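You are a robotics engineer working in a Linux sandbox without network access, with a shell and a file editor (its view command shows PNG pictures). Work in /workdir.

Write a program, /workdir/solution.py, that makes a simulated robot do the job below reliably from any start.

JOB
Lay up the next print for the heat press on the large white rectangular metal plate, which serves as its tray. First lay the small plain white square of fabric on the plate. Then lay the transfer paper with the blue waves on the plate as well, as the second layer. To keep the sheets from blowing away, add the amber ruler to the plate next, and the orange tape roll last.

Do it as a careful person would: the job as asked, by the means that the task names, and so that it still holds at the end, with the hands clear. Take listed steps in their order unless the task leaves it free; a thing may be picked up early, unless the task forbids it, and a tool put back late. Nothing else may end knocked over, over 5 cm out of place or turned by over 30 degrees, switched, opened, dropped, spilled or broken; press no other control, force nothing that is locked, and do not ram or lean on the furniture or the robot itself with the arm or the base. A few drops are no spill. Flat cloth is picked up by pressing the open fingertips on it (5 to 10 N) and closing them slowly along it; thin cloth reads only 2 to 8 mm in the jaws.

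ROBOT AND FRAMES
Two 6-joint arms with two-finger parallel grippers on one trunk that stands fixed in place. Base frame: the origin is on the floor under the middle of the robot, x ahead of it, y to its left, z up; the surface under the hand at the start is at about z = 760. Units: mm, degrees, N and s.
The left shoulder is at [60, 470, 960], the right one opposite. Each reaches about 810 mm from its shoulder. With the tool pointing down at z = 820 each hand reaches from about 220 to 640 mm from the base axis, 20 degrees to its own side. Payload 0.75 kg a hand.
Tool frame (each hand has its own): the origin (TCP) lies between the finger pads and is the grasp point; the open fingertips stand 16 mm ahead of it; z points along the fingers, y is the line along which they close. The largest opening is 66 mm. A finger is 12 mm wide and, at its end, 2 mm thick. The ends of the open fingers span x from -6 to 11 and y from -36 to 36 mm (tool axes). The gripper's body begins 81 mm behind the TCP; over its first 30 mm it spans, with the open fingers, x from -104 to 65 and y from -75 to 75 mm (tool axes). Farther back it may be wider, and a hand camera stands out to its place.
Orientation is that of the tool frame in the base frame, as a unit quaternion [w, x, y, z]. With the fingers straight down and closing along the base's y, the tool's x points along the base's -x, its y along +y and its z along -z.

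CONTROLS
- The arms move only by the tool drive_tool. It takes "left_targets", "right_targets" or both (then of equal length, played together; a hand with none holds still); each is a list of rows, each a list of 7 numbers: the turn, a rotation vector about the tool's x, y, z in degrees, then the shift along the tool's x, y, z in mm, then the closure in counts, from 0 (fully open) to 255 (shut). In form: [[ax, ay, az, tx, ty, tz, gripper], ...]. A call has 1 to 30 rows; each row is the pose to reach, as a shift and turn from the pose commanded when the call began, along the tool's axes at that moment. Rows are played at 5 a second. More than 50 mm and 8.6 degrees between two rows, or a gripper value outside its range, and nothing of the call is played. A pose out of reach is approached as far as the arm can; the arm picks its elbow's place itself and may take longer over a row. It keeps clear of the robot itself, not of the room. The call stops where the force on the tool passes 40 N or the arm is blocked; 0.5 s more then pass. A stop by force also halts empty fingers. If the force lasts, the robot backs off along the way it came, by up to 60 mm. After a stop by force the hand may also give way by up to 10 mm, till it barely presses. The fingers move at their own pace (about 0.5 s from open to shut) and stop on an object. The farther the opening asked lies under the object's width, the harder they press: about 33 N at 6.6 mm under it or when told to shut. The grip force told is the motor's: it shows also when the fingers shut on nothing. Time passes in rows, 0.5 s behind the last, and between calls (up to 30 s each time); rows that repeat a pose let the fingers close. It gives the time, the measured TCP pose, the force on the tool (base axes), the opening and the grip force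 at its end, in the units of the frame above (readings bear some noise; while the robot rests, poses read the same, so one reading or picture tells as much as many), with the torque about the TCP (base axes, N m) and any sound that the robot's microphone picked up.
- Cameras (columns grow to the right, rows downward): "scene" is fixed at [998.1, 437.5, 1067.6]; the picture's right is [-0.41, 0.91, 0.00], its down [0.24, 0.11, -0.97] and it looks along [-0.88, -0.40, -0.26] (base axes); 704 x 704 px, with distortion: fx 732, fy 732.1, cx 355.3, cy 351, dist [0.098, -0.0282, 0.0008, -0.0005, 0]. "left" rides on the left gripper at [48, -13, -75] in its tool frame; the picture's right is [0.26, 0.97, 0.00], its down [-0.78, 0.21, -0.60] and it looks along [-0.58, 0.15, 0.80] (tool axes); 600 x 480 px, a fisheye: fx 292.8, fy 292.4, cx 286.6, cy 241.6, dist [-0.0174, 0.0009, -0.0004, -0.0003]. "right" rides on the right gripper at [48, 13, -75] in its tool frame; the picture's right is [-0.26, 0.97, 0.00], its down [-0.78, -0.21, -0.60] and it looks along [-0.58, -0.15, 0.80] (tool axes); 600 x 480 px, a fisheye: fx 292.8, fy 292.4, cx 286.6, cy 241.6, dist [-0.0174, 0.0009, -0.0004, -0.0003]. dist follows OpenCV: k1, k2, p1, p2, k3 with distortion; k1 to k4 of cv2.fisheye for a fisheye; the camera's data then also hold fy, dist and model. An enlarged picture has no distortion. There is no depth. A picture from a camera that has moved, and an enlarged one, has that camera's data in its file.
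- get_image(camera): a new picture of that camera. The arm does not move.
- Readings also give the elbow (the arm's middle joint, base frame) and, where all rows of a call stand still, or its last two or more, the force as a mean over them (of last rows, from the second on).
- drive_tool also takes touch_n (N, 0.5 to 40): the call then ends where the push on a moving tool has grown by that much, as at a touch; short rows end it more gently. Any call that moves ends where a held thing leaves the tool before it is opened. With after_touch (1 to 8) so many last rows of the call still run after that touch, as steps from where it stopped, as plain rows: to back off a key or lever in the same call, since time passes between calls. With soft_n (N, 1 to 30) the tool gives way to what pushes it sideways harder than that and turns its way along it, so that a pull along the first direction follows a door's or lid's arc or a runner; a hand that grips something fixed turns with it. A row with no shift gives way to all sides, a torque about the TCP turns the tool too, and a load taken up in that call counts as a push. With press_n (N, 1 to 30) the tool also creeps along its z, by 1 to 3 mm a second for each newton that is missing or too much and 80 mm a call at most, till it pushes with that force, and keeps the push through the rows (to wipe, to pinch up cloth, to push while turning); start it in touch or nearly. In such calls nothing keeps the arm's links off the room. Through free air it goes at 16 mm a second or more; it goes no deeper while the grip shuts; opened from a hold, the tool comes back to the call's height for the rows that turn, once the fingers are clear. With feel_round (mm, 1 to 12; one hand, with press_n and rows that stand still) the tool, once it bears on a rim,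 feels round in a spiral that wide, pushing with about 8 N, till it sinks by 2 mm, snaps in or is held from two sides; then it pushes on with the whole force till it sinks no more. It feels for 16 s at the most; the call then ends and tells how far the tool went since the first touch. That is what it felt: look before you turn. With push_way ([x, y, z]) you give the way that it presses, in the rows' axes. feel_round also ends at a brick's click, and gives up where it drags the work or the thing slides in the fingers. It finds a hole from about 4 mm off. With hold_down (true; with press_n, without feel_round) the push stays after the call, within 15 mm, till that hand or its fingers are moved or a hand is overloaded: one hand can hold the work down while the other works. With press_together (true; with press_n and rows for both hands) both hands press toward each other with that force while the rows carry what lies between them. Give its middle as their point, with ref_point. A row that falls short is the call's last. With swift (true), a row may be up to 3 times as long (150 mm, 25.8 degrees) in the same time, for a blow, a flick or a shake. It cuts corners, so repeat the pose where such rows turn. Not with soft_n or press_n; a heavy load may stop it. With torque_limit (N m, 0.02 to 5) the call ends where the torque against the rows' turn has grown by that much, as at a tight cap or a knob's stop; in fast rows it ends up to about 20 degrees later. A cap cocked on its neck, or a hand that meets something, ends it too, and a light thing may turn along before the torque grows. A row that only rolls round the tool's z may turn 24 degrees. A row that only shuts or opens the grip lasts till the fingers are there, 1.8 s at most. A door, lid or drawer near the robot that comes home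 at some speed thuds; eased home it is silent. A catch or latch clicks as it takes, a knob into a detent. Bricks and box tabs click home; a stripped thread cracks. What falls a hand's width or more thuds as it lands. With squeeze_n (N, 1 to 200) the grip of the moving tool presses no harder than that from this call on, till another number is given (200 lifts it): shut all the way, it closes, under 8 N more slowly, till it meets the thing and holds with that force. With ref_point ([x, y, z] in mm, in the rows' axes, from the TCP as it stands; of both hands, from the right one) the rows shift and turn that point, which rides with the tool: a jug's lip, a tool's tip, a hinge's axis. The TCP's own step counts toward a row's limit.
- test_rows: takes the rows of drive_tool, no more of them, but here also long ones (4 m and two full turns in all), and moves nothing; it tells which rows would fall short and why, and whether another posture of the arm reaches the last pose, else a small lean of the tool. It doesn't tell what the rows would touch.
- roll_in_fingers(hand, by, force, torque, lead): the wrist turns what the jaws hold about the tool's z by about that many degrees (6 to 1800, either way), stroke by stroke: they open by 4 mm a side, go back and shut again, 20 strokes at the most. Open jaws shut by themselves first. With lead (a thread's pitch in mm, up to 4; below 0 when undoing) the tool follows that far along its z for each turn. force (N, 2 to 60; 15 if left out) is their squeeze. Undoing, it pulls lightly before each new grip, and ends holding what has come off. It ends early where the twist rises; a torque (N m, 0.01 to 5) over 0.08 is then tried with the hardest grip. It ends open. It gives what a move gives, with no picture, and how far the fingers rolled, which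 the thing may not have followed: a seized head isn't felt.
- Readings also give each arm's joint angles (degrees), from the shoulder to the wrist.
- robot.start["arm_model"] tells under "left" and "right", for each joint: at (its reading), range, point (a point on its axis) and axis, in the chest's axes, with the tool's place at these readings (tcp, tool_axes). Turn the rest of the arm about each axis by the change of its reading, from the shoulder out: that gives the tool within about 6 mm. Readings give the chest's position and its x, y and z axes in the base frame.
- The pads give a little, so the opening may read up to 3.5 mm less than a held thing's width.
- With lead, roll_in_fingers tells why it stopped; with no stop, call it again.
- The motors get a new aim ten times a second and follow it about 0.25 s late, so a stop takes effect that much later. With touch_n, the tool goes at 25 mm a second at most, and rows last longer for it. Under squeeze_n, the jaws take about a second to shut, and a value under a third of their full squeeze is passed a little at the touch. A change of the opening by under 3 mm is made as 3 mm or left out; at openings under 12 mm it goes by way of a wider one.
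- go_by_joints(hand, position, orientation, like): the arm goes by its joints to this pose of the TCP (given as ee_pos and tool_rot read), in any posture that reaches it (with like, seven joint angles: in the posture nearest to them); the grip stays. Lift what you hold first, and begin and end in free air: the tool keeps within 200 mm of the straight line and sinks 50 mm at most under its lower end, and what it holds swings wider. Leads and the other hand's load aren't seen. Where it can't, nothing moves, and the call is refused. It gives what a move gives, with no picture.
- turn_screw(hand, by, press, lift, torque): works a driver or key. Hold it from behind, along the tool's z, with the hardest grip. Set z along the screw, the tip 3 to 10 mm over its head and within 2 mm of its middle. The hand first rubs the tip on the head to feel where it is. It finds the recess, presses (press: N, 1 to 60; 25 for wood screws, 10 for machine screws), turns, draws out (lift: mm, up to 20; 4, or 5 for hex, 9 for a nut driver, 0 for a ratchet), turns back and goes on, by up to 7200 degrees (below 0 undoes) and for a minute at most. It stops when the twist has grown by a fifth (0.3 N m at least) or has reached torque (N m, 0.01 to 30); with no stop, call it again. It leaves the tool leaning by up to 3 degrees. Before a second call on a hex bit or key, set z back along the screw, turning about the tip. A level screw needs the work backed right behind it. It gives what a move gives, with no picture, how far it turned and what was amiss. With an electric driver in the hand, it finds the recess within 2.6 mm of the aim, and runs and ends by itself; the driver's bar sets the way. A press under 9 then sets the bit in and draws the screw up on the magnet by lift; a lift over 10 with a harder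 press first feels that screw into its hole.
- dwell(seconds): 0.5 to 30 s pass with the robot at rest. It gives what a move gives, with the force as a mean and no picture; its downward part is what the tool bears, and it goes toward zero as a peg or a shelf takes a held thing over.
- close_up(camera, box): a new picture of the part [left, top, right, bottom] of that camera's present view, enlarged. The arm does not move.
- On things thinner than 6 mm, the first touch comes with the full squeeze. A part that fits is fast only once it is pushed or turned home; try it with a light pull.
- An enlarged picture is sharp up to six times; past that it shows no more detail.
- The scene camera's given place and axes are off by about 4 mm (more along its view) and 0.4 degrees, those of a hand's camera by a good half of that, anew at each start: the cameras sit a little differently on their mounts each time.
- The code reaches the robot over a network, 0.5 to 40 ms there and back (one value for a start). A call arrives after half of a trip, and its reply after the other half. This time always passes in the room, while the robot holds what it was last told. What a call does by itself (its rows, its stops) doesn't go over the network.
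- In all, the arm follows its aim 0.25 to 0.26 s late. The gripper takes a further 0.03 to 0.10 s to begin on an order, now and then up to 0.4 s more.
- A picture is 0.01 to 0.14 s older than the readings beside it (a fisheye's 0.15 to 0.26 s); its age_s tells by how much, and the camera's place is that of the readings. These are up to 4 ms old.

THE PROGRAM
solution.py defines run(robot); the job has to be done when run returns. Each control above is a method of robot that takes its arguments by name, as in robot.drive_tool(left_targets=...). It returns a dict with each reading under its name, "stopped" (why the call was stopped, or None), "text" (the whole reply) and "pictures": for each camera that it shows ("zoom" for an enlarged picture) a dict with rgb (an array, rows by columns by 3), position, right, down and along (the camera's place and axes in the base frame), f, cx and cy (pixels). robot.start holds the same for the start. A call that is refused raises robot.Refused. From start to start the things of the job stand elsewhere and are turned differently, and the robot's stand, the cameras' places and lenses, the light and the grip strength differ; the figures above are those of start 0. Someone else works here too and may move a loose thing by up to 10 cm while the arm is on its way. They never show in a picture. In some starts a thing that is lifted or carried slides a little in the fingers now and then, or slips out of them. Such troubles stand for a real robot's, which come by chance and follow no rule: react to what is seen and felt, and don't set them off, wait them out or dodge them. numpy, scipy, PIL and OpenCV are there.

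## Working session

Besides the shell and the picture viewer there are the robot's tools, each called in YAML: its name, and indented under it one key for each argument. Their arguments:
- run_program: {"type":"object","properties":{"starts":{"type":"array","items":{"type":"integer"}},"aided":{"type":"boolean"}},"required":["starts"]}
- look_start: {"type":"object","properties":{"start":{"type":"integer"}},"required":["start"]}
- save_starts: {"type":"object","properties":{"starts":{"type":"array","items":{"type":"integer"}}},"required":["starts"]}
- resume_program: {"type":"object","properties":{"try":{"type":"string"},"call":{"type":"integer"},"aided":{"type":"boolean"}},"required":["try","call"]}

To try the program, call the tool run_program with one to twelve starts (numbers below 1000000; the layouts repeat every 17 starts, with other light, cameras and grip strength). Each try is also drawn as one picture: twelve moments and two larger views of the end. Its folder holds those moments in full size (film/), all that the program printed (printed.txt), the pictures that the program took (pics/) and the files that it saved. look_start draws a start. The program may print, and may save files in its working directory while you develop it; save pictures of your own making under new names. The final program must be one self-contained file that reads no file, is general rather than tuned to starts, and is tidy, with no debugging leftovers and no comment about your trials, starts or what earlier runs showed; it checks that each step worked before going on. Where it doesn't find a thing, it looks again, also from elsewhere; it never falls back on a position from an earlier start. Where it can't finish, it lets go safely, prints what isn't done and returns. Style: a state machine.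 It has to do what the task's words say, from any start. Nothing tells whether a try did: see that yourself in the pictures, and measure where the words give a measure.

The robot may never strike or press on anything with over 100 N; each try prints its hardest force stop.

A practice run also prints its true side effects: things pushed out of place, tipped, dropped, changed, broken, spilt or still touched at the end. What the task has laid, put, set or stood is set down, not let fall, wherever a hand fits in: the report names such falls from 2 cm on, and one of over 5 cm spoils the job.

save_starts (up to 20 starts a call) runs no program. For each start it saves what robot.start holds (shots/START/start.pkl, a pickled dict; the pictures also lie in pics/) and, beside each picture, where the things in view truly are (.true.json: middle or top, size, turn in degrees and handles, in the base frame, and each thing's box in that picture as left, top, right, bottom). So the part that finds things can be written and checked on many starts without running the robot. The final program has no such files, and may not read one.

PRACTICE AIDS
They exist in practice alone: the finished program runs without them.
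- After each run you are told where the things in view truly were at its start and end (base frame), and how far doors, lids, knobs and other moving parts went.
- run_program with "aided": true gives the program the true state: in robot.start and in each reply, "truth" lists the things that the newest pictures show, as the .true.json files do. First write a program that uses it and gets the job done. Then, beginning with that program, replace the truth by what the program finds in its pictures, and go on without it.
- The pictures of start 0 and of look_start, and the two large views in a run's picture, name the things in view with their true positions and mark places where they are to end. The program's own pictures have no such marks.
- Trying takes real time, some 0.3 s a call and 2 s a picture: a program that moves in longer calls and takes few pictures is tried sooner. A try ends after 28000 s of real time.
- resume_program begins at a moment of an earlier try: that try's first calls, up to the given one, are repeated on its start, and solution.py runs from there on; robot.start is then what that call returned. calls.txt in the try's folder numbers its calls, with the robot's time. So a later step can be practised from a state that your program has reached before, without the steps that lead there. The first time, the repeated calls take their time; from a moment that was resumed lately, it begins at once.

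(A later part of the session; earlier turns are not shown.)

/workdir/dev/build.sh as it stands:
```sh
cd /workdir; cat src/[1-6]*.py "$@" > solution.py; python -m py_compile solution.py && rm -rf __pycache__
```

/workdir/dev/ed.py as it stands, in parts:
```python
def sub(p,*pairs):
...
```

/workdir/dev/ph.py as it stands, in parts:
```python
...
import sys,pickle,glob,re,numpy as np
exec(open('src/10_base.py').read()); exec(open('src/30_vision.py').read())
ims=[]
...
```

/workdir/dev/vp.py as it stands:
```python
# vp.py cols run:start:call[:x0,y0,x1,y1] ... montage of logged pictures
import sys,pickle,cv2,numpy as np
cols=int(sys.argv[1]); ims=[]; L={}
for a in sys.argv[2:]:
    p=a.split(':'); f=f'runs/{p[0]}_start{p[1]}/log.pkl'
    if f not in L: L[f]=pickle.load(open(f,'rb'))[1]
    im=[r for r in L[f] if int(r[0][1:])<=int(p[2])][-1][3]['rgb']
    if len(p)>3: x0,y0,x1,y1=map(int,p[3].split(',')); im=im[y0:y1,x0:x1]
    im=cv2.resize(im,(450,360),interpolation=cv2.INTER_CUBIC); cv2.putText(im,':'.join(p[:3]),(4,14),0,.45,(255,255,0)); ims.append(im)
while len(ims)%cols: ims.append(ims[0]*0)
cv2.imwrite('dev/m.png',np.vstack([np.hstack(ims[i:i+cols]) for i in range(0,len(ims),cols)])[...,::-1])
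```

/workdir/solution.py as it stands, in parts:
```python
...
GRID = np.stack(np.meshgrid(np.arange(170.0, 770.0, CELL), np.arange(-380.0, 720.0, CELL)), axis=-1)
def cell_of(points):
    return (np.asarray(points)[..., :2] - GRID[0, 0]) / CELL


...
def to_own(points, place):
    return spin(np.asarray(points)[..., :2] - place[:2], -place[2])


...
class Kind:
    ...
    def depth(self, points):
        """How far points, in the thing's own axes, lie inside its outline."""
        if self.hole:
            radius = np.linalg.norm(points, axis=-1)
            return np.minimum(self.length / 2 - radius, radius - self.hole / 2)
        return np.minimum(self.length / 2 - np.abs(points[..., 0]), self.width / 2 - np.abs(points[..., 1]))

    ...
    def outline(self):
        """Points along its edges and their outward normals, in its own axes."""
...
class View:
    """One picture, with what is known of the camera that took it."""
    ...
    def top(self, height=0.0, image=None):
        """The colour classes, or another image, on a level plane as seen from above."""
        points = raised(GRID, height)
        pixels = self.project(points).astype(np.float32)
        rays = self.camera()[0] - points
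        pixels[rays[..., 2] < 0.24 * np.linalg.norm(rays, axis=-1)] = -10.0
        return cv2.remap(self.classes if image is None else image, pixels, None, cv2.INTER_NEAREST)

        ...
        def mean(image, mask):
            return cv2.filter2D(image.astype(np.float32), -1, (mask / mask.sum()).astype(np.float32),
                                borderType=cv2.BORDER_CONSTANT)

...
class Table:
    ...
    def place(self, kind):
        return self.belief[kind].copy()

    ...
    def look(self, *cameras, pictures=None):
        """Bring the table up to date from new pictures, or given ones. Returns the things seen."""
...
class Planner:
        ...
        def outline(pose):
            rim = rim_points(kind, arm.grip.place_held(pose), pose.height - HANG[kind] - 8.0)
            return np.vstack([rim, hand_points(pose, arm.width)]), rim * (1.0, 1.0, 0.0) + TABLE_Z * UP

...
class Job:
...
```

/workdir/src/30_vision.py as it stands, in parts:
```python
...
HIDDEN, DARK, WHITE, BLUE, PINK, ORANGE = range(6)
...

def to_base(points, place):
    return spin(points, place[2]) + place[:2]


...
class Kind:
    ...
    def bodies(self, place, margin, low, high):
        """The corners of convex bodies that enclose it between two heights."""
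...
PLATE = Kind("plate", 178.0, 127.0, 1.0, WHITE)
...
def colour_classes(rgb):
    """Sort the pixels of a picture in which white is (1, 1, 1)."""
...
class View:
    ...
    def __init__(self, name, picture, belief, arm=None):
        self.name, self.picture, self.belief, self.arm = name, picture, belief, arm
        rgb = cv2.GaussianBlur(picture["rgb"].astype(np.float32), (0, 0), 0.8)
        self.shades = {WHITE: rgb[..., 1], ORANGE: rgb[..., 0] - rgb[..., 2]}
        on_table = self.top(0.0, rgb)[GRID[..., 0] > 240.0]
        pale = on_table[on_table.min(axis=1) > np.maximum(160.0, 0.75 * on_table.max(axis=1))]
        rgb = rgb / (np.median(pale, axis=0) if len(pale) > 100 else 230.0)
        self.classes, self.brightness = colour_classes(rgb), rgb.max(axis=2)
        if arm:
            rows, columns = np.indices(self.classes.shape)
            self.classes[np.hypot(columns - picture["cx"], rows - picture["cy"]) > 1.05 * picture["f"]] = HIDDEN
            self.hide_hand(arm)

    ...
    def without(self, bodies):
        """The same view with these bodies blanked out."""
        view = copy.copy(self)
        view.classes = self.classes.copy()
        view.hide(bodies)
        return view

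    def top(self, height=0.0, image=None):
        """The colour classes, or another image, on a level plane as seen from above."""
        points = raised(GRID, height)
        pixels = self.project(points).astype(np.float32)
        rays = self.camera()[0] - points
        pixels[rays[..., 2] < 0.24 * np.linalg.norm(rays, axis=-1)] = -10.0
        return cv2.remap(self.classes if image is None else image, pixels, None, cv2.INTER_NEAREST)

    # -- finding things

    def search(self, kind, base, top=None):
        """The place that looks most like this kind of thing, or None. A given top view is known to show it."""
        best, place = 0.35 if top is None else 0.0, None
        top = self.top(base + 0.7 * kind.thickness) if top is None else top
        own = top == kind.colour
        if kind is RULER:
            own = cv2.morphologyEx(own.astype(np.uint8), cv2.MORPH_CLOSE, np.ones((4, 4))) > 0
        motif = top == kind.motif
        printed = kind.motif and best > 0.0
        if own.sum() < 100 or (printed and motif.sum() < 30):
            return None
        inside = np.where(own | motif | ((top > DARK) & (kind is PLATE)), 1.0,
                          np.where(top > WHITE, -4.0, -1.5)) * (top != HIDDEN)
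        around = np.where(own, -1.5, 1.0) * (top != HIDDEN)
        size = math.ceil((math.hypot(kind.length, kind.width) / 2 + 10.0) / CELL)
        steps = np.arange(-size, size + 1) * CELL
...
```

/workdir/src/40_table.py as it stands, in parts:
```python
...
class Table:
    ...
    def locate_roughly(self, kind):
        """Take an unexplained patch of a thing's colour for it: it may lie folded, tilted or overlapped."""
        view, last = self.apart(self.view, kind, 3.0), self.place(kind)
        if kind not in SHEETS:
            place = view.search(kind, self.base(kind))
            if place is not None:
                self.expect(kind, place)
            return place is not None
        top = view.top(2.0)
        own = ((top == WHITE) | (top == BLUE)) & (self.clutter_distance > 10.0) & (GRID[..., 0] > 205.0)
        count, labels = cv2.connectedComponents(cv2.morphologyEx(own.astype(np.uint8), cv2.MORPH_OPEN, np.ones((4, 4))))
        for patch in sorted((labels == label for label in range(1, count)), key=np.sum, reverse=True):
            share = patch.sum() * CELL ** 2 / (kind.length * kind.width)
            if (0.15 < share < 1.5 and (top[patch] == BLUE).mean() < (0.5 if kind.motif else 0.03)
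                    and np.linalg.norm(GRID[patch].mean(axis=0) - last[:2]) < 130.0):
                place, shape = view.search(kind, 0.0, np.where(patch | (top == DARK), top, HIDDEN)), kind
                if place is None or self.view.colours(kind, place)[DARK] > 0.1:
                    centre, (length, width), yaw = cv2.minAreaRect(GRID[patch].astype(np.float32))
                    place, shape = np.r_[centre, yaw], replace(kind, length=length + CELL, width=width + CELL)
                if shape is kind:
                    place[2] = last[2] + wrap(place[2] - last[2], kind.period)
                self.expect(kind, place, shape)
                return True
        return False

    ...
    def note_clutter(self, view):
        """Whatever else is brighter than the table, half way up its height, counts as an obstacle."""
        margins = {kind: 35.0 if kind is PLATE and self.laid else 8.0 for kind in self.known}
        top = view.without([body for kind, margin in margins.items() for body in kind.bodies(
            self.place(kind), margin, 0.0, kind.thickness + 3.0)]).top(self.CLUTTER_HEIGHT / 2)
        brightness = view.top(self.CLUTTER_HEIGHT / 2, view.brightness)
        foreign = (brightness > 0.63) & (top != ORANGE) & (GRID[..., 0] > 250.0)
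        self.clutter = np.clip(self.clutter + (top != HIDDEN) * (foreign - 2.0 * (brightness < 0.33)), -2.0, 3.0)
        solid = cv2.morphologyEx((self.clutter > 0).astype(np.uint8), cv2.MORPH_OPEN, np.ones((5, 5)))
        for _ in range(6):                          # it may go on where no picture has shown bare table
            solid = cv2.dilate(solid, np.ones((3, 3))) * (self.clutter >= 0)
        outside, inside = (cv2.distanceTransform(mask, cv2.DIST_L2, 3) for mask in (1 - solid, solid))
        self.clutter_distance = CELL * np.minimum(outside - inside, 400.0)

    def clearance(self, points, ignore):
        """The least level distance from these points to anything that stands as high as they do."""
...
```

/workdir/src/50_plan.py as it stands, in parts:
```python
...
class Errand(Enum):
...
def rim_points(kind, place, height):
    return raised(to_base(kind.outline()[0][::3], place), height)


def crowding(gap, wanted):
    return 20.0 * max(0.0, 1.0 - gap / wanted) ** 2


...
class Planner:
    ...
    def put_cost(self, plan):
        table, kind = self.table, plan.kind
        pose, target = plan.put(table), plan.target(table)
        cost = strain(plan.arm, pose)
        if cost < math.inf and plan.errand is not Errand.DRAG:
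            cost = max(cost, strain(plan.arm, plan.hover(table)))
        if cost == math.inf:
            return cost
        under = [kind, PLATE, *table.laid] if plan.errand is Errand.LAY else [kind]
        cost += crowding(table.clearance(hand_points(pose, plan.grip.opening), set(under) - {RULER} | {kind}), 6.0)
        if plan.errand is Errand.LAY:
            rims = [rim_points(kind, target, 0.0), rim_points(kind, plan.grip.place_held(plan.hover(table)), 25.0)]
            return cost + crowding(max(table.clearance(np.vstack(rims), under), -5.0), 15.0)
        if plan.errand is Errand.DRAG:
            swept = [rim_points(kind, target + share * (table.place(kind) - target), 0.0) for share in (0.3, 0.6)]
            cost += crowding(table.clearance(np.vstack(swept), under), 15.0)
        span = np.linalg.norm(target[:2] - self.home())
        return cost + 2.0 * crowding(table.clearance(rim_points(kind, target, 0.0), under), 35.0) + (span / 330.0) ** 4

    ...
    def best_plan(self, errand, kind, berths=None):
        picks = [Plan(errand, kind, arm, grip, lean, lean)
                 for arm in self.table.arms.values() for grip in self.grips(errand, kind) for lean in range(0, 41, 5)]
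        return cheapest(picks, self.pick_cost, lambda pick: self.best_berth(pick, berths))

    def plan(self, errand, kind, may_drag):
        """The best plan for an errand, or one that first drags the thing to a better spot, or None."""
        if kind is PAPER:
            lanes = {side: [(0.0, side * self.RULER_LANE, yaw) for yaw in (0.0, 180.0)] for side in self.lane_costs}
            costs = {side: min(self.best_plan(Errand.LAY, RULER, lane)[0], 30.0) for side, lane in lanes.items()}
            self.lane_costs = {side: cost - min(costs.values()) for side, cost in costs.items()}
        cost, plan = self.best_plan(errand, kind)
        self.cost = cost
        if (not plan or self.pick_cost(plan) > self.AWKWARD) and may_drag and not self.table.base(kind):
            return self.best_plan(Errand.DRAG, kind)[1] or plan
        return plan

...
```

View /workdir/dev/m.png

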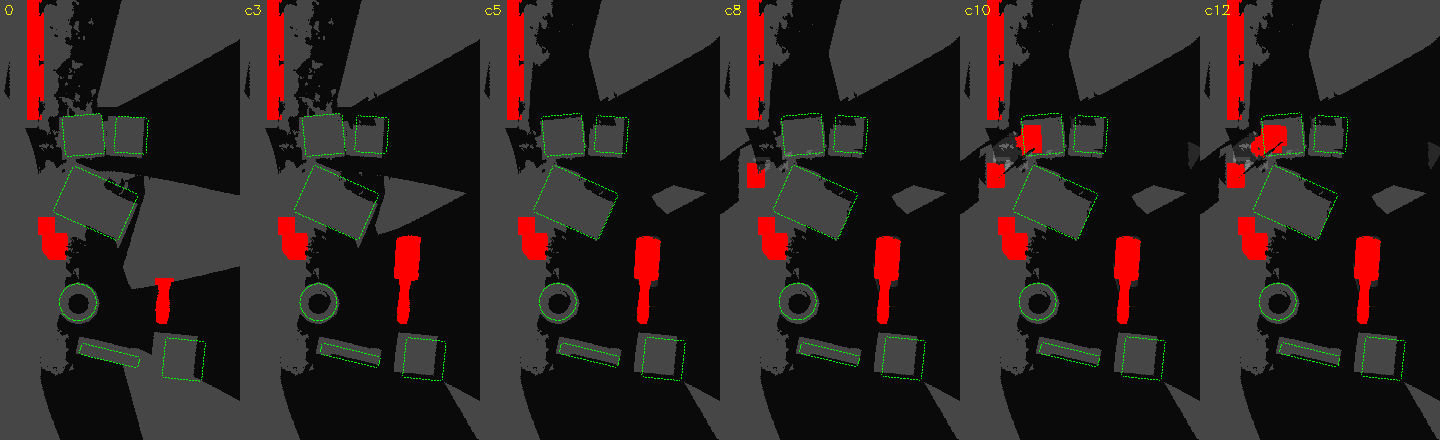

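```bash
cd /workdir && python - <<'E'
import cv2,numpy as np
d='runs/020_start222/'
ims=[cv2.resize(cv2.imread(d+f),(600,480)) for f in ['v000_right.jpg','v000_left.jpg','v010_right.jpg','v012_right.jpg']]
cv2.imwrite('dev/m.png',np.vstack([np.hstack(ims[:2]),np.hstack(ims[2:])]))
E
```

```text
(no output)
```

View /workdir/dev/m.png

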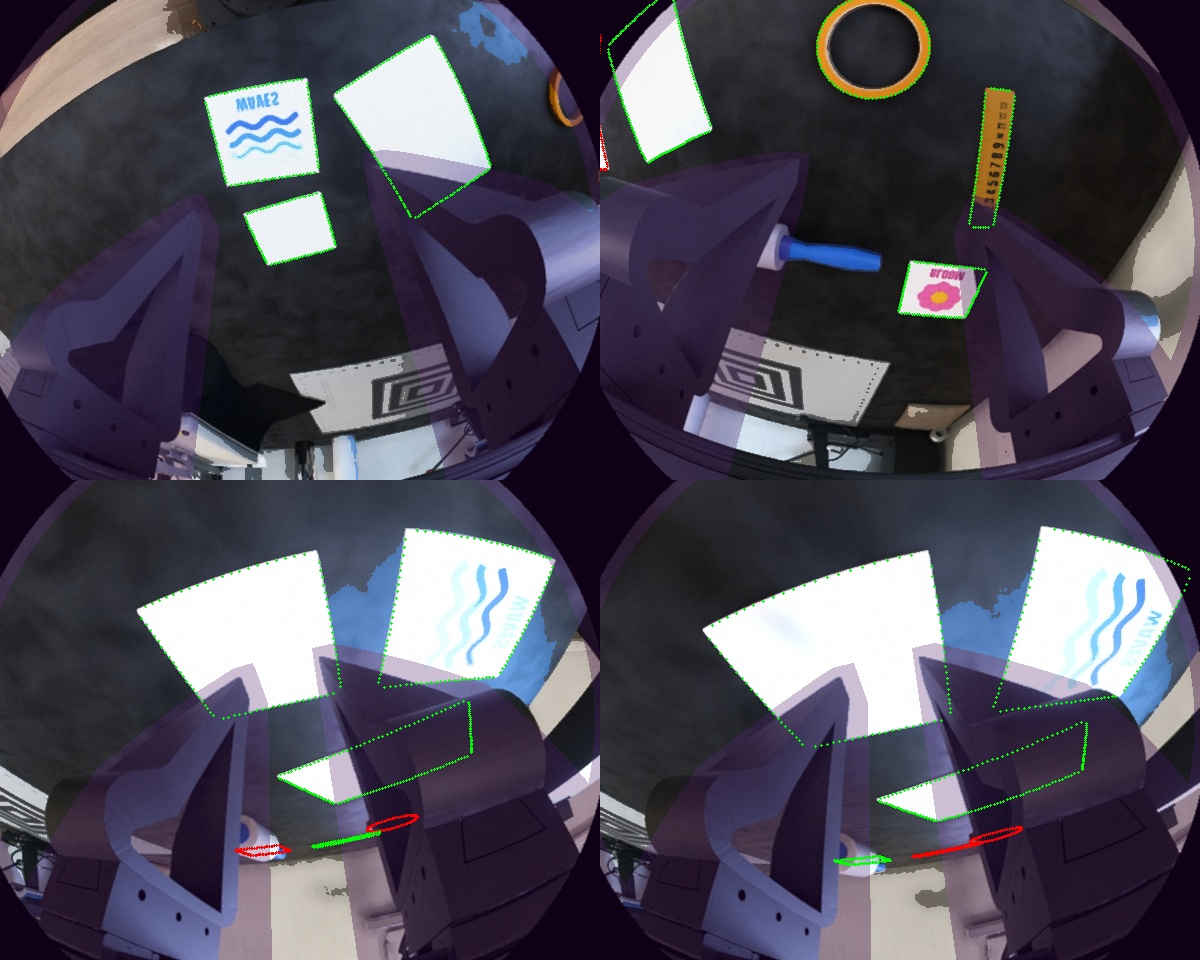

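```bash
cd /workdir && cat > dev/gl.py <<'E'
import sys,pickle,glob,numpy as np,cv2
sys.path.insert(0,'.')
import solution as S
from multiprocessing import Pool
class R: pass
def one(f):
    start,rec=pickle.load(open(f,'rb')); ro=R(); ro.start=start; j=S.Job(ro); tb=j.table
    tb.look("right","left","scene",pictures=start['pictures'])
    G,H=[],[]
    for c,cam,rd,pic,tr in rec:
        if not rd or rd[cam+'_finger_force']>3: continue
        a=j.arms[cam]; a.reading=rd
        if int(c[1:])<=12 and c!='c0': tb.look(cam,pictures={cam:pic})
        v=S.View(cam,pic,tb.belief,a)
        rgb=cv2.GaussianBlur(pic['rgb'].astype(np.float32),(0,0),.8); rgb=rgb/rgb.max(2,keepdims=True).clip(1)*v.brightness[...,None]
        rgb=cv2.GaussianBlur(pic['rgb'].astype(np.float32),(0,0),.8)
        on=v.top(0.,rgb)[S.GRID[...,0]>240]; pale=on[on.min(1)>np.maximum(160,.75*on.max(1))]
        rgb=rgb/(np.median(pale,0) if len(pale)>100 else 230.)
        free=(S.GRID[...,0]>260)&(S.GRID[...,0]<680)&(S.GRID[...,1]>-300)&(S.GRID[...,1]<600)&(v.top(0.)!=S.HIDDEN)
        names=[t['name'] for t in tr]
        if len(tr)<7: continue
        for t in tr:
            ctr=np.array(t['own_corners']).mean(0)[:2] if 'own_corners' in t else np.array(t['centre'][:2])
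            rad=220 if 'lint' in t['name'] else 135 if 'plate' in t['name'] or 'ruler' in t['name'] else 95
            free&=np.linalg.norm(S.GRID-ctr,axis=-1)>rad
            if 'lint' in t['name']:
                near=(np.linalg.norm(S.GRID-ctr,axis=-1)<100)&(v.top(20.)!=S.HIDDEN)
                p=v.top(20.,rgb)[near]; H.append(p[(p[:,2]-p[:,0]>.25)])
        p=v.top(0.,rgb)[free]; G.append(p[p.max(1)>.5])
    return f,np.vstack(G+[np.zeros((0,3))]),np.vstack(H+[np.zeros((0,3))])
for f,G,H in Pool(4).map(one,sorted(glob.glob('runs/019*/log.pkl')+glob.glob('runs/020*/log.pkl'))):
    G6=G[G.max(1)>.63]
    print(f[5:17],len(G),len(G6),np.round(np.percentile(G6,[50,95],axis=0),2).tolist() if len(G6) else '', 'ratio',np.round(np.percentile(G6[:,0]/G6[:,2],[5,50]),2) if len(G6) else '','| H',len(H),np.round(np.median(H,0),2) if len(H) else '',np.round(np.percentile(H[:,0]/H[:,2],[50,90]),2) if len(H) else '')
E
nproc; python dev/gl.py
```

```text
2
019_start189 3398 448 [[0.54, 0.59, 0.66], [0.61, 0.69, 0.77]] ratio [0.76 0.77] | H 3198 [0.23 0.34 0.67] [0.34 0.41]
019_start192 696 318 [[1.0, 1.0, 1.0], [1.01, 1.01, 1.01]] ratio [0.76 1.  ] | H 5299 [0.25 0.41 0.8 ] [0.31 0.46]
019_start193 2004 1235 [[1.0, 0.99, 0.99], [1.04, 1.05, 1.06]] ratio [0.75 1.  ] | H 3508 [0.24 0.35 0.63] [0.38 0.55]
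019_start195 4411 2565 [[1.0, 1.0, 1.0], [1.05, 1.04, 1.03]] ratio [0.92 1.  ] | H 7615 [0.26 0.41 0.8 ] [0.32 0.49]
019_start200 1341 914 [[0.65, 0.7, 0.78], [1.02, 1.03, 1.01]] ratio [0.81 0.83] | H 7385 [0.23 0.36 0.7 ] [0.33 0.44]
019_start206 11987 3943 [[0.51, 0.56, 0.69], [0.63, 0.68, 0.83]] ratio [0.7  0.74] | H 3560 [0.25 0.42 0.87] [0.31 0.48]
019_start207 6 0  ratio  | H 3708 [0.26 0.41 0.78] [0.32 0.43]
019_start214 22349 10701 [[0.59, 0.62, 0.7], [0.72, 0.75, 0.85]] ratio [0.78 0.84] | H 7775 [0.29 0.46 0.9 ] [0.32 0.44]
019_start216 6096 2378 [[0.58, 0.6, 0.7], [0.68, 0.72, 0.84]] ratio [0.8  0.81] | H 6345 [0.24 0.39 0.77] [0.31 0.42]
019_start218 4513 1020 [[0.58, 0.61, 0.67], [0.63, 0.67, 0.74]] ratio [0.85 0.87] | H 4356 [0.23 0.36 0.69] [0.33 0.42]
020_start221 4300 3106 [[0.8, 0.82, 0.87], [1.05, 1.05, 1.04]] ratio [0.86 0.93] | H 4386 [0.26 0.41 0.77] [0.33 0.5 ]
020_start222 2927 986 [[0.5, 0.57, 0.72], [1.06, 1.04, 1.01]] ratio [0.63 0.72] | H 3606 [0.23 0.34 0.7 ] [0.32 0.44]
020_start223 1517 125 [[0.52, 0.6, 0.71], [0.59, 0.67, 0.79]] ratio [0.7  0.74] | H 2995 [0.25 0.4  0.79] [0.33 0.44]
020_start224 295 291 [[1.01, 1.01, 1.02], [1.01, 1.02, 1.03]] ratio [0.98 0.99] | H 1747 [0.24 0.38 0.71] [0.34 0.46]
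020_start225 1788 267 [[0.49, 0.58, 0.69], [0.55, 0.63, 0.75]] ratio [0.67 0.71] | H 6308 [0.25 0.39 0.75] [0.33 0.48]
020_start226 114 0  ratio  | H 3353 [0.22 0.34 0.63] [0.34 0.44]
020_start227 2597 2011 [[1.0, 1.0, 1.0], [1.02, 1.04, 1.04]] ratio [0.82 1.  ] | H 2300 [0.24 0.37 0.7 ] [0.33 0.45]
020_start228 232 144 [[0.8, 0.8, 0.82], [1.01, 1.01, 1.02]] ratio [0.95 0.96] | H 4714 [0.25 0.4  0.79] [0.32 0.43]
020_start229 4001 3412 [[1.0, 1.0, 1.0], [1.03, 1.02, 1.01]] ratio [0.8 1. ] | H 2501 [0.22 0.36 0.75] [0.3  0.44]
020_start230 2879 2492 [[0.99, 0.99, 0.99], [1.02, 1.02, 1.02]] ratio [0.72 0.99] | H 5201 [0.26 0.39 0.75] [0.34 0.41]
020_start231 11844 6342 [[0.62, 0.64, 0.71], [0.74, 0.78, 0.86]] ratio [0.81 0.88] | H 3402 [0.25 0.42 0.83] [0.32 0.5 ]
020_start232 357 161 [[1.07, 1.04, 1.0], [1.09, 1.04, 1.01]] ratio [0.74 1.07] | H 3826 [0.26 0.42 0.84] [0.32 0.47]
```

```bash
cd /workdir && cat > dev/gl2.py <<'E'
import sys,pickle,glob,numpy as np,cv2
sys.path.insert(0,'.')
import solution as S
from multiprocessing import Pool
class R: pass
def one(f):
    start,rec=pickle.load(open(f,'rb')); ro=R(); ro.start=start; j=S.Job(ro); tb=j.table
    tb.look("right","left","scene",pictures=start['pictures'])
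    out=[];W=[];B=[]
    for c,cam,rd,pic,tr in rec[2:]:
        if rd and rd[cam+'_finger_force']>3: break
        a=j.arms.get(cam)
        if a: a.reading=rd
        seen=tb.look(cam,pictures={cam:pic}); v=tb.view
        rgb=cv2.GaussianBlur(pic['rgb'].astype(np.float32),(0,0),.8)
        on=v.top(0.,rgb)[S.GRID[...,0]>240]; pale=on[on.min(1)>np.maximum(160,.75*on.max(1))]
        rgb=rgb/(np.median(pale,0) if len(pale)>100 else 230.)
        for k in (S.PLATE,S.FABRIC,S.PAPER):
            if k in seen:
                m=(k.depth(S.to_own(S.GRID,tb.place(k)))>10)&(v.top(0.)!=S.HIDDEN); p=v.top(0.,rgb)[m]
                if len(p)>100:
                    if k is S.PAPER: B.append(p[p[:,0]<.75])
                    else: W.append((np.percentile(p[:,0],3),c,cam[0],k.name[:3]))
    B=np.vstack(B)
    return f,sorted(W)[:3],np.round(np.percentile(B[:,2],[5,25,50]),2),np.mean((B[:,2]<.88)&(B[:,0]>.55*B[:,2]))
for f,W,B,m in Pool(2).map(one,sorted(glob.glob('runs/019*/log.pkl')+glob.glob('runs/020*/log.pkl'))):
    print(f[5:17],[(round(float(w[0]),2),)+w[1:] for w in W],B,round(m,2))
E
python dev/gl2.py
```

```text
019_start189 [(0.89, 'c0', 's', 'pla'), (0.96, 'c5', 'l', 'fab'), (0.98, 'c5', 'l', 'pla')] [0.38 0.87 0.95] 0.18
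019_start192 [(0.89, 'c11', 'l', 'fab'), (0.89, 'c9', 'l', 'fab'), (0.96, 'c0', 's', 'pla')] [0.73 0.87 0.93] 0.1
019_start193 [(0.85, 'c14', 'l', 'fab'), (0.91, 'c12', 'l', 'fab'), (0.91, 'c1', 's', 'pla')] [0.74 0.89 0.94] 0.08
019_start195 [(0.8, 'c9', 'l', 'pla'), (0.82, 'c11', 'l', 'fab'), (0.85, 'c9', 'l', 'fab')] [0.67 0.81 0.9 ] 0.17
019_start200 [(0.88, 'c14', 'l', 'fab'), (0.88, 'c0', 's', 'pla'), (0.93, 'c9', 'l', 'fab')] [0.72 0.87 0.92] 0.09
019_start206 [(0.94, 'c1', 's', 'fab'), (0.94, 'c0', 's', 'fab'), (0.95, 'c0', 's', 'pla')] [0.76 0.91 0.95] 0.13
019_start207 [(0.22, 'c3', 'l', 'fab'), (0.87, 'c11', 'l', 'fab'), (0.92, 'c0', 's', 'pla')] [0.67 0.82 0.91] 0.17
019_start214 [(0.96, 'c0', 's', 'pla'), (0.97, 'c13', 'r', 'fab'), (0.98, 'c10', 'r', 'fab')] [0.73 0.93 0.97] 0.11
019_start216 [(0.94, 'c0', 's', 'fab'), (0.95, 'c0', 's', 'pla'), (0.95, 'c8', 'r', 'pla')] [0.22 0.89 0.96] 0.23
019_start218 [(0.9, 'c0', 's', 'pla'), (0.95, 'c5', 'l', 'pla'), (0.96, 'c14', 'r', 'fab')] [0.78 0.96 0.98] 0.07
020_start221 [(0.95, 'c3', 'l', 'fab'), (1.0, 'c12', 'r', 'fab'), (1.0, 'c0', 's', 'pla')] [0.29 0.89 0.96] 0.19
020_start222 [(0.92, 'c0', 's', 'pla'), (0.94, 'c12', 'r', 'fab'), (0.97, 'c0', 's', 'fab')] [0.9  0.95 0.98] 0.0
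020_start223 [(0.92, 'c5', 'l', 'fab'), (0.93, 'c0', 's', 'pla'), (0.93, 'c12', 'r', 'fab')] [0.84 0.94 0.97] 0.06
020_start224 [(0.91, 'c13', 'l', 'fab'), (0.94, 'c0', 's', 'pla'), (0.95, 'c9', 'l', 'fab')] [0.69 0.84 0.91] 0.14
020_start225 [(0.77, 'c0', 's', 'pla'), (0.79, 'c8', 'r', 'pla'), (0.83, 'c12', 'r', 'fab')] [0.63 0.79 0.89] 0.28
020_start226 [(0.78, 'c13', 'l', 'fab'), (0.9, 'c0', 's', 'pla'), (0.96, 'c9', 'l', 'fab')] [0.67 0.81 0.89] 0.2
020_start227 [(0.83, 'c11', 'l', 'fab'), (0.9, 'c3', 'l', 'fab'), (0.96, 'c9', 'l', 'fab')] [0.66 0.81 0.9 ] 0.28
020_start228 [(0.75, 'c1', 's', 'pla'), (0.76, 'c0', 's', 'pla'), (0.87, 'c20', 'l', 'fab')] [0.74 0.9  0.95] 0.11
020_start229 [(0.69, 'c12', 'l', 'fab'), (0.8, 'c9', 'l', 'fab'), (0.98, 'c7', 'l', 'fab')] [0.7  0.87 0.94] 0.05
020_start230 [(0.82, 'c0', 's', 'pla'), (0.85, 'c9', 'l', 'pla'), (0.85, 'c12', 'l', 'fab')] [0.64 0.78 0.87] 0.24
020_start231 [(0.95, 'c0', 's', 'pla'), (0.96, 'c13', 'r', 'fab'), (0.96, 'c0', 's', 'fab')] [0.66 0.88 0.96] 0.1
020_start232 [(0.27, 'c3', 'l', 'fab'), (0.36, 'c0', 's', 'pla'), (0.9, 'c3', 'l', 'pla')] [0.67 0.85 0.93] 0.18
```

```bash
cd /workdir && sed -n '/ 37 /,/ 94 /p' runs/020_start221/out.txt | cut -c1-220; python dev/vp.py 3 020:221:51 020:221:56 020:221:63 020:221:69 020:221:94 020:221:117
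```

```text
 37    look l pla[-2, 1] wav[-3, 1] oth[-3, 1] rul[-1, 2] tap[-2, 2] | unk ['fab'] (344.7 114.7 h167.1 y-36.5 l-0.2 r0.48)
 37       T fab -5 -0 y0 open 1.00 top 9 cz [2, 9, 3, 4] => sound 1 
 37 CHECK -> PLAN 
 37 PLAN -> APPROACH LAY wave transfer right grip [42.0, 0.0] y90 o44 lean 15/40 berth [0.0, 0.0, 270.0] tw 42/-59 st 401/552 cost 7.4
 38    move l (330.0 480.0 h220.0 y-15.0 l5.0 r0.00) err -1.2 -4.4 h-0.5 y-0.2 r-0.76 w66.0
 39    move r (358.8 -142.6 h95.0 y84.9 l15.0 r0.60) err -0.5 -3.3 h-3.2 y-0.5 r0.08 w44.2
 40    look r pla[-2, 1] wav[-3, 1] oth[-3, 1] rul[-1, 2] tap[-3, 2] | unk [] (357.9 -146.0 h91.1 y84.4 l14.3 r0.57)
 41    move r (357.9 -153.6 h40.0 y84.9 l15.0 r0.60) err -0.3 -0.9 h-0.5 y-0.1 r-0.04 w44.2
 42    look r pla[-2, 2] wav[-3, 1] rul[-1, 2] tap[-3, 2] | unk [] (357.8 -154.5 h39.4 y84.8 l15.0 r0.52)
 43    move r (358.6 -145.9 h10.5 y84.9 l15.0 r0.60) err -0.6 0.9 h-0.1 y0.1 r0.13 w44.2
 44    look r pla[-2, 2] wav[-3, 1] rul[0, 2] tap[-3, 3] | unk [] (358.1 -145.3 h10.3 y85.0 l14.9 r0.70)
 44 APPROACH -> GRASP 
 45    move r (358.7 -144.3 h4.0 y84.9 l15.0 r0.60) err 1.2 1.7 h-0.2 y0.1 r-0.30 w44.2
 46    press [8.0] {} (361.9 -139.8 h-0.4 y84.8 l16.3 r0.01) w 44.5 ff 1.0 F [-9.2, -7.9, 12.3]
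 47    press [8.0] {'rows': 2, 'roll': 0.59} (362.0 -139.6 h-0.7 y84.8 l16.3 r0.52) w 44.5 ff 0.8 F [-11.4, -8.8, 15.5]
 48    press [8.0, 0.0] {} (362.4 -137.9 h-0.4 y85.2 l16.3 r0.29) w 1.5 ff 28.1 F [-5.6, -3.0, 14.8]
 49    touch [0.0] {} (366.3 -136.3 h0.6 y85.2 l16.8 r-0.18) w 1.5 ff 28.1 F [-5.5, -5.2, -1.2]
 50    move r (366.3 -136.3 h72.0 y85.2 l16.8 r-0.18) err -0.1 0.7 h0.4 y-0.0 r0.04 w1.5
 51    look r  | unk [] (366.2 -135.6 h72.4 y85.2 l16.9 r-0.15)
 51       H wav at 342 -135 y-97 onplate 59 246 y-21 open 0.81 top 86 cz [78, 39, 74, 83] | held err [2, -1] y2 grip [25.0, 0.0] 90
 51 GRASP -> CARRY 
 52    move r (366.2 -135.6 h126.0 y85.2 l16.9 r-0.15) err 1.0 0.9 h0.3 y0.2 r0.06 w1.5
 54    move r (339.5 110.5 h126.0 y374.3 l40.0 r0.00) err 0.4 0.4 h3.3 y-0.2 r-0.09 w1.5
 55    move r (339.5 110.5 h72.0 y374.3 l40.0 r0.00) err 1.7 1.4 h3.2 y-0.3 r0.31 w1.5
 56    look r oth[-3, 2] | unk [] (341.6 112.2 h76.2 y13.9 l40.7 r0.41)
 56       H wav at 340 137 y-168 onplate -6 -18 y-2 open 0.66 top 107 cz [106, 27, 62, 101] | held err [-3, -3] y2 grip [25.0, 0.0] 90
 57    look s pla[-3, 2] oth[-1, 2] tap[-2, 2] | unk [] 
 57 CARRY -> LAY 
 58    move r (338.8 110.1 h50.0 y374.4 l40.0 r0.00) err 0.5 -0.7 h-2.0 y-0.4 r-0.31 w1.5
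 59    move r (331.1 92.7 h14.0 y374.4 l40.0 r0.00) err -1.0 0.2 h-1.9 y0.2 r0.04 w1.5
 62    move r (337.6 94.3 h6.0 y374.4 l40.0 r0.00) err 0.7 0.8 h0.6 y0.3 r0.21 w1.5
 63    look r tap[-3, 2] | unk [] (339.2 94.8 h6.8 y14.6 l40.2 r0.10)
 63       H wav at 333 112 y-176 onplate 7 4 y-10 open 0.69 top 73 cz [73, 19, 5, 32] | held err [3, 5] y10 grip [25.0, 0.0] 90
 65    move r (306.6 70.5 h45.0 y14.6 l40.1 r-0.24) err -0.2 -1.4 h-1.6 y0.1 r-0.07 w30.0
 65 LAY -> CHECK 
 66    move r (306.4 69.1 h95.0 y14.7 l39.9 r-0.31) err -2.2 -1.4 h-1.2 y-0.4 r-0.05 w30.0
 67    move r (330.0 -400.0 h220.0 y15.0 l5.0 r0.00) err 1.5 1.1 h-1.8 y0.5 r1.12 w30.0
 68    move l (345.3 112.8 h170.0 y-36.2 l0.0 r0.00) err 1.3 2.0 h-1.2 y-0.1 r0.57 w66.0
 69    look l pla[-2, 1] oth[-2, 2] rul[-1, 2] tap[-2, 2] | unk ['wav'] (346.0 114.7 h168.9 y-36.4 l-0.0 r0.59)
 69       T fab -5 6 y5 open 1.00 top 9 cz [2, 9, 3, 4] | wav 4 1 y-0 open 0.89 top 36 cz [36, 7, 24, 10] => sound 2 
 69 CHECK -> PLAN 
 69 PLAN -> APPROACH LAY ruler left grip [0.0, 0.0] y0 o48 lean 10/10 berth [0.0, 25.0, 0.0] tw -68/69 st 416/409 cost 1.0
 70    move l (452.9 290.7 h95.0 y-88.2 l10.0 r0.00) err -0.2 0.9 h-0.9 y0.4 r-0.25 w48.0
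 71    look l oth[-3, 3] rul[-3, 2] tap[-7, 0] | unk [] (451.5 292.7 h94.2 y-87.9 l9.5 r-1.00)
 72    move l (451.1 298.3 h40.0 y-88.1 l10.0 r0.00) err -0.2 0.0 h0.5 y-0.1 r-0.46 w48.0
 73    look l oth[-3, 2] rul[-3, 2] | unk [] (450.8 298.0 h40.1 y-88.2 l10.0 r-0.42)
 74    move l (451.4 293.6 h13.0 y-88.1 l10.0 r0.00) err -0.2 -0.7 h-2.1 y-0.0 r0.33 w48.0
 75    look l rul[-3, 2] | unk [] (450.9 293.1 h10.7 y-88.1 l10.2 r0.35)
 75 APPROACH -> GRASP 
 76    move l (451.5 292.0 h4.0 y-88.1 l10.0 r0.00) err -1.9 1.2 h-1.8 y0.1 r-0.15 w48.0
 77    press [2.0] {} (450.5 293.0 h-1.3 y-88.2 l9.9 r0.03) w 48.8 ff 2.3 F [-9.9, 5.5, 7.4]
 78    press [2.0, 0.0] {'rows': 4} (452.2 292.0 h-1.3 y-88.1 l10.1 r0.35) w 27.0 ff 28.1 F [-5.1, 3.2, 8.9]
 79    touch [0.0] {} (454.4 291.7 h-0.0 y-88.2 l10.2 r0.68) w 27.0 ff 27.7 F [-6.4, 1.2, -1.2]
 80    move l (454.4 291.7 h40.0 y-88.2 l10.2 r0.68) err 2.7 -0.3 h1.3 y0.0 r0.69 w27.0
 81    look l oth[-3, 3] tap[-9, 0] | unk [] (457.6 291.8 h41.5 y-88.2 l10.3 r0.96)
 81       H rul at 461 288 y92 onplate -160 -135 y-12 z [42, 46] tilt 1 | held err [2, -1] y-0 grip [-3.0, -1.0] 0
 81 GRASP -> CARRY 
 82    move l (386.9 221.0 h40.0 y-88.2 l10.3 r0.96) err 2.6 0.1 h1.5 y0.1 r0.69 w27.0
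 84    move l (318.9 140.5 h40.0 y14.3 l10.0 r0.00) err 0.5 0.3 h-0.3 y-0.3 r0.10 w27.0
 85    look l pla[-3, 2] tap[-8, 1] | unk [] (317.0 139.1 h38.5 y14.0 l10.2 r-0.12)
 85       H rul at 325 141 y-166 onplate 8 -26 y0 z [40, 44] tilt 1 | held err [1, -1] y0 grip [-6.0, -1.0] 0
 85 CARRY -> LAY 
 87    move l (321.6 140.4 h16.0 y13.9 l10.0 r0.00) err 1.3 -0.3 h-0.9 y0.2 r-0.01 w27.0
 88    move l (323.3 140.8 h6.0 y13.9 l10.0 r0.00) err 0.1 1.1 h-1.4 y0.2 r0.14 w27.0
 89    look l pla[-5, 1] | unk [] (324.8 142.1 h5.1 y14.3 l9.8 r0.13)
 89       H rul at 331 143 y-166 onplate 2 -26 y0 z [6, 11] tilt 1 | held err [0, 1] y0 grip [-2.0, -3.0] 0
 90    fingers [41.0] {} (324.0 143.3 h3.8 y14.3 l9.6 r0.50) w 41.0 ff 0.1 F [-5.9, 5.0, 3.3]
 91    move l (316.6 141.4 h45.0 y14.3 l9.6 r0.50) err -0.1 -1.0 h-0.2 y-0.0 r-0.09 w41.0
 91 LAY -> CHECK 
 92    move l (316.6 140.4 h95.0 y14.3 l9.5 r0.41) err -0.0 -0.5 h2.0 y0.0 r-0.09 w41.0
 93    move l (343.2 112.4 h170.0 y-36.4 l0.0 r0.00) err 0.2 0.8 h0.5 y-0.2 r-0.13 w66.0
 94    look l pla[-5, 1] oth[-4, 3] rul[-5, 0] tap[-5, 2] | unk [] (342.2 111.6 h170.9 y-36.6 l0.1 r0.00)
```

View /workdir/dev/m.png

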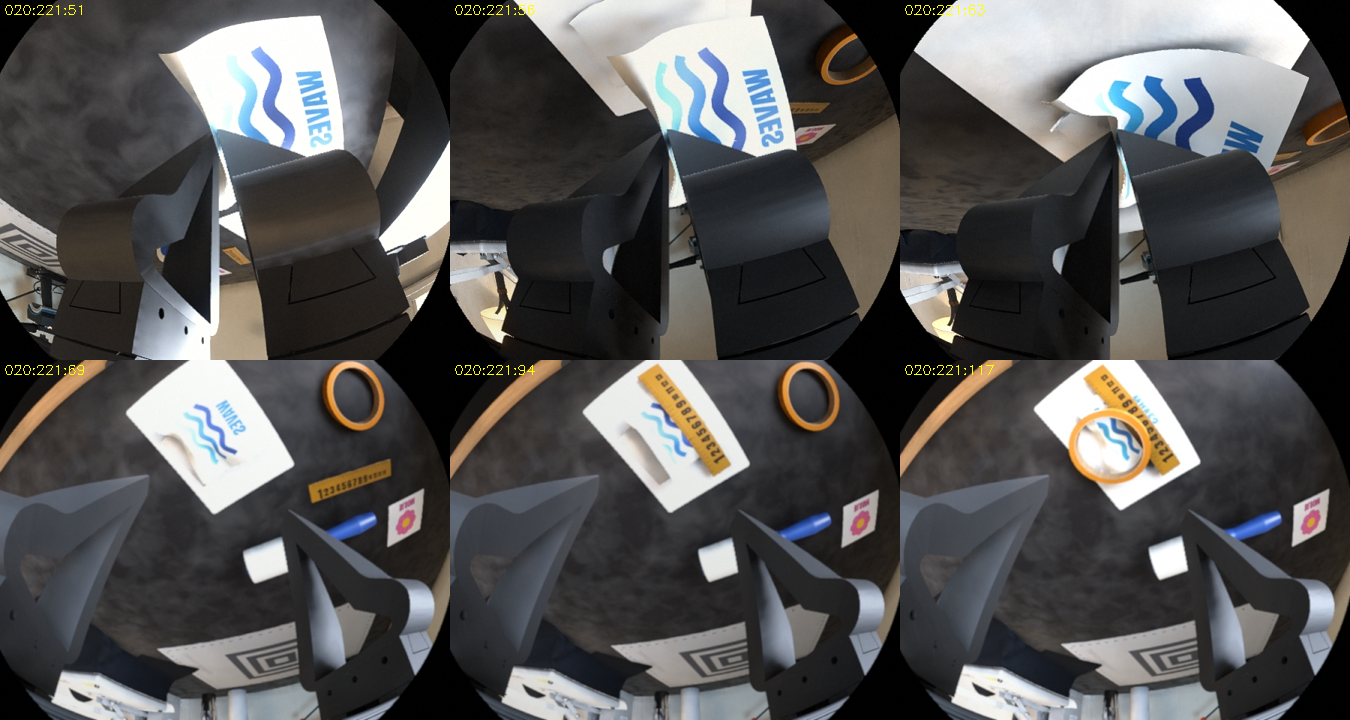

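```bash
cd /workdir && cat dev/ed.py && python - <<'E'
import sys; sys.path.insert(0,'dev')
from ed import sub
sub('src/30_vision.py',
('''        rgb = rgb / (np.median(pale, axis=0) if len(pale) > 100 else 230.0)
        self.classes, self.brightness = colour_classes(rgb), rgb.max(axis=2)
''','''        self.rgb = rgb / (np.median(pale, axis=0) if len(pale) > 100 else 230.0)
        self.classes = colour_classes(self.rgb)
'''),
('''    # -- finding things

''','''    def stands_out(self, height):
        """Where, on a level plane, something is whiter or more colourful than glare on the table."""
        rgb = self.top(height, self.rgb)
        low, high = rgb.min(axis=2), rgb.max(axis=2)
        return (low > 0.82) | ((high > 0.55) & (low < 0.52 * high))

    # -- finding things

'''),
('''def to_base(points, place):''','''def morph(mask, operation, cells):
    return cv2.morphologyEx(mask.astype(np.uint8), operation, np.ones((cells, cells))) > 0


def to_base(points, place):'''),
('''            own = cv2.morphologyEx(own.astype(np.uint8), cv2.MORPH_CLOSE, np.ones((4, 4))) > 0
''','''            own = morph(own, cv2.MORPH_CLOSE, 4)
'''))
sub('src/40_table.py',
('''        own = ((top == WHITE) | (top == BLUE)) & (self.clutter_distance > 10.0) & (GRID[..., 0] > 205.0)
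        count, labels = cv2.connectedComponents(cv2.morphologyEx(own.astype(np.uint8), cv2.MORPH_OPEN, np.ones((4, 4))))
''','''        own = ((top == WHITE) | (top == BLUE)) & morph(view.stands_out(2.0), cv2.MORPH_CLOSE, 9)
        own &= (self.clutter_distance > 10.0) & (GRID[..., 0] > 205.0)
        count, labels = cv2.connectedComponents(morph(own, cv2.MORPH_OPEN, 4).astype(np.uint8))
'''),
(('''        """Whatever else is brighter than the table''','''        outside, inside ='''),
'''        """Whatever else stands out from the table, half way up its height, counts as an obstacle."""
        height = self.CLUTTER_HEIGHT / 2
        margins = {kind: 35.0 if kind is PLATE and self.laid else 8.0 for kind in self.known}
        top = view.without([body for kind, margin in margins.items() for body in kind.bodies(
            self.place(kind), margin, 0.0, kind.thickness + 3.0)]).top(height)
        foreign = view.stands_out(height) & (top != ORANGE) & (GRID[..., 0] > 250.0)
        bare = view.top(height, view.rgb).max(axis=2) < 0.33
        self.clutter = np.clip(self.clutter + (top != HIDDEN) * (foreign - 2.0 * bare), -2.0, 3.0)
        solid = morph(self.clutter > 0, cv2.MORPH_OPEN, 5).astype(np.uint8)
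        for _ in range(6):                          # it may go on where no picture has shown bare table
            solid = cv2.dilate(solid, np.ones((3, 3))) * (self.clutter >= 0)
'''))
sub('src/50_plan.py',
('''            swept = [rim_points(kind, target + share * (table.place(kind) - target), 0.0) for share in (0.3, 0.6)]
            cost += crowding(table.clearance(np.vstack(swept), under), 15.0)
''','''            swept = [rim_points(kind, target + share * (table.place(kind) - target), 0.0) for share in (0.0, 0.3, 0.6)]
            gap = table.clearance(np.vstack(swept), under)
            cost += crowding(gap, 15.0) if gap > 4.0 else math.inf
'''),
('''            return self.best_plan(Errand.DRAG, kind)[1] or plan
''','''            drag_cost, drag = self.best_plan(Errand.DRAG, kind)
            return drag if drag_cost < cost else plan
'''))
E
sed -n '/def note_clutter/,/def clearance/p' src/40_table.py; sh dev/build.sh; python dev/rp.py 020:222:12
```

```text
def sub(p,*pairs):
    p='/workdir/'+p; s=open(p).read()
    for a,b in pairs:
        if isinstance(a,tuple):
            i=s.index(a[0]); j=s.index(a[1],i) if a[1] else len(s); s=s[:i]+b+s[j:]
        else:
            assert s.count(a)==1,(s.count(a),a); s=s.replace(a,b)
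    open(p,'w').write(s)
    def note_clutter(self, view):
        """Whatever else stands out from the table, half way up its height, counts as an obstacle."""
        height = self.CLUTTER_HEIGHT / 2
        margins = {kind: 35.0 if kind is PLATE and self.laid else 8.0 for kind in self.known}
        top = view.without([body for kind, margin in margins.items() for body in kind.bodies(
            self.place(kind), margin, 0.0, kind.thickness + 3.0)]).top(height)
        foreign = view.stands_out(height) & (top != ORANGE) & (GRID[..., 0] > 250.0)
        bare = view.top(height, view.rgb).max(axis=2) < 0.33
        self.clutter = np.clip(self.clutter + (top != HIDDEN) * (foreign - 2.0 * bare), -2.0, 3.0)
        solid = morph(self.clutter > 0, cv2.MORPH_OPEN, 5).astype(np.uint8)
        for _ in range(6):                          # it may go on where no picture has shown bare table
            solid = cv2.dilate(solid, np.ones((3, 3))) * (self.clutter >= 0)
        outside, inside = (cv2.distanceTransform(mask, cv2.DIST_L2, 3) for mask in (1 - solid, solid))
        self.clutter_distance = CELL * np.minimum(outside - inside, 400.0)

    def clearance(self, points, ignore):
left [-42.   0.] 270.0 10 0.7 0.3
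left [ 0. 42.] 0.0 10 0.8 0.3
left [-42.   0.] 270.0 15 1.2 0.4
left [ 0. 42.] 0.0 5 1.2 0.2
left [ 0. 42.] 0.0 15 1.4 0.4
left [-42.   0.] 270.0 5 1.8 0.2
right [-42.   0.] 90.0 0 0.1 18.9
right [-42.   0.] 90.0 5 0.2 17.9
right [42.  0.] 90.0 5 0.3 9.6
right [ -0. -42.] 360.0 0 0.4 10.7
right [ -0. -42.] 360.0 5 0.5 9.6
right [-42.   0.] 90.0 10 0.6 16.9
```

View /workdir/dev/m.png

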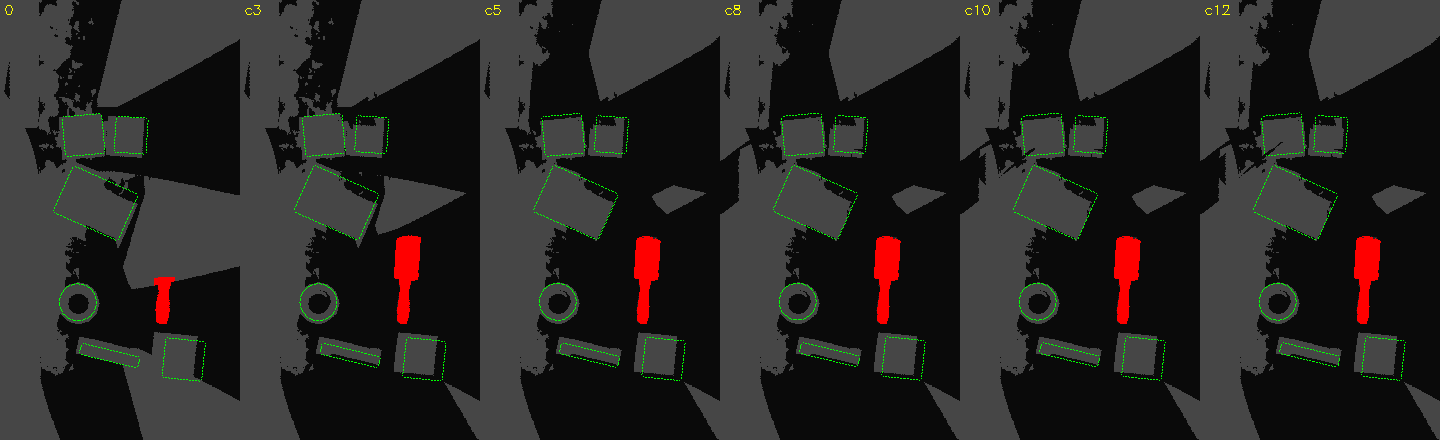

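```bash
cd /workdir && cat > dev/cl.py <<'E'
import sys,pickle,glob,numpy as np,cv2
sys.path.insert(0,'.')
import solution as S
from multiprocessing import Pool
class R: pass
def one(f):
    start,rec=pickle.load(open(f,'rb')); ro=R(); ro.start=start; j=S.Job(ro); tb=j.table
    tb.look("right","left","scene",pictures=start['pictures'])
    for c,cam,rd,pic,tr in rec[3:]:
        if rd and rd[cam+'_finger_force']>3: break
        if rd: j.arms[cam].reading=rd
        tb.look(cam,pictures={cam:pic})
    im=np.zeros(tb.clutter.shape+(3,),np.uint8); im[...]=(tb.clutter*30+70)[...,None]; im[tb.clutter_distance<=0]=(0,0,255)
    for k in tb.known:
        for u in S.cell_of(S.to_base(k.outline()[0],tb.place(k))): cv2.circle(im,(int(u[0]),int(u[1])),0,(0,255,0),-1)
    im=cv2.resize(im,None,fx=.75,fy=.75,interpolation=cv2.INTER_AREA)
    cv2.putText(im,f[14:17],(4,14),0,.45,(0,255,255)); return im
ims=Pool(2).map(one,sorted(sum([glob.glob(f'runs/{r}*/log.pkl') for r in sys.argv[1:]],[])))
while len(ims)%8: ims.append(ims[0]*0)
cv2.imwrite('dev/m.png',np.vstack([np.hstack(ims[i:i+8]) for i in range(0,len(ims),8)]))
E
python dev/cl.py 019 020
```

```text
(no output)
```

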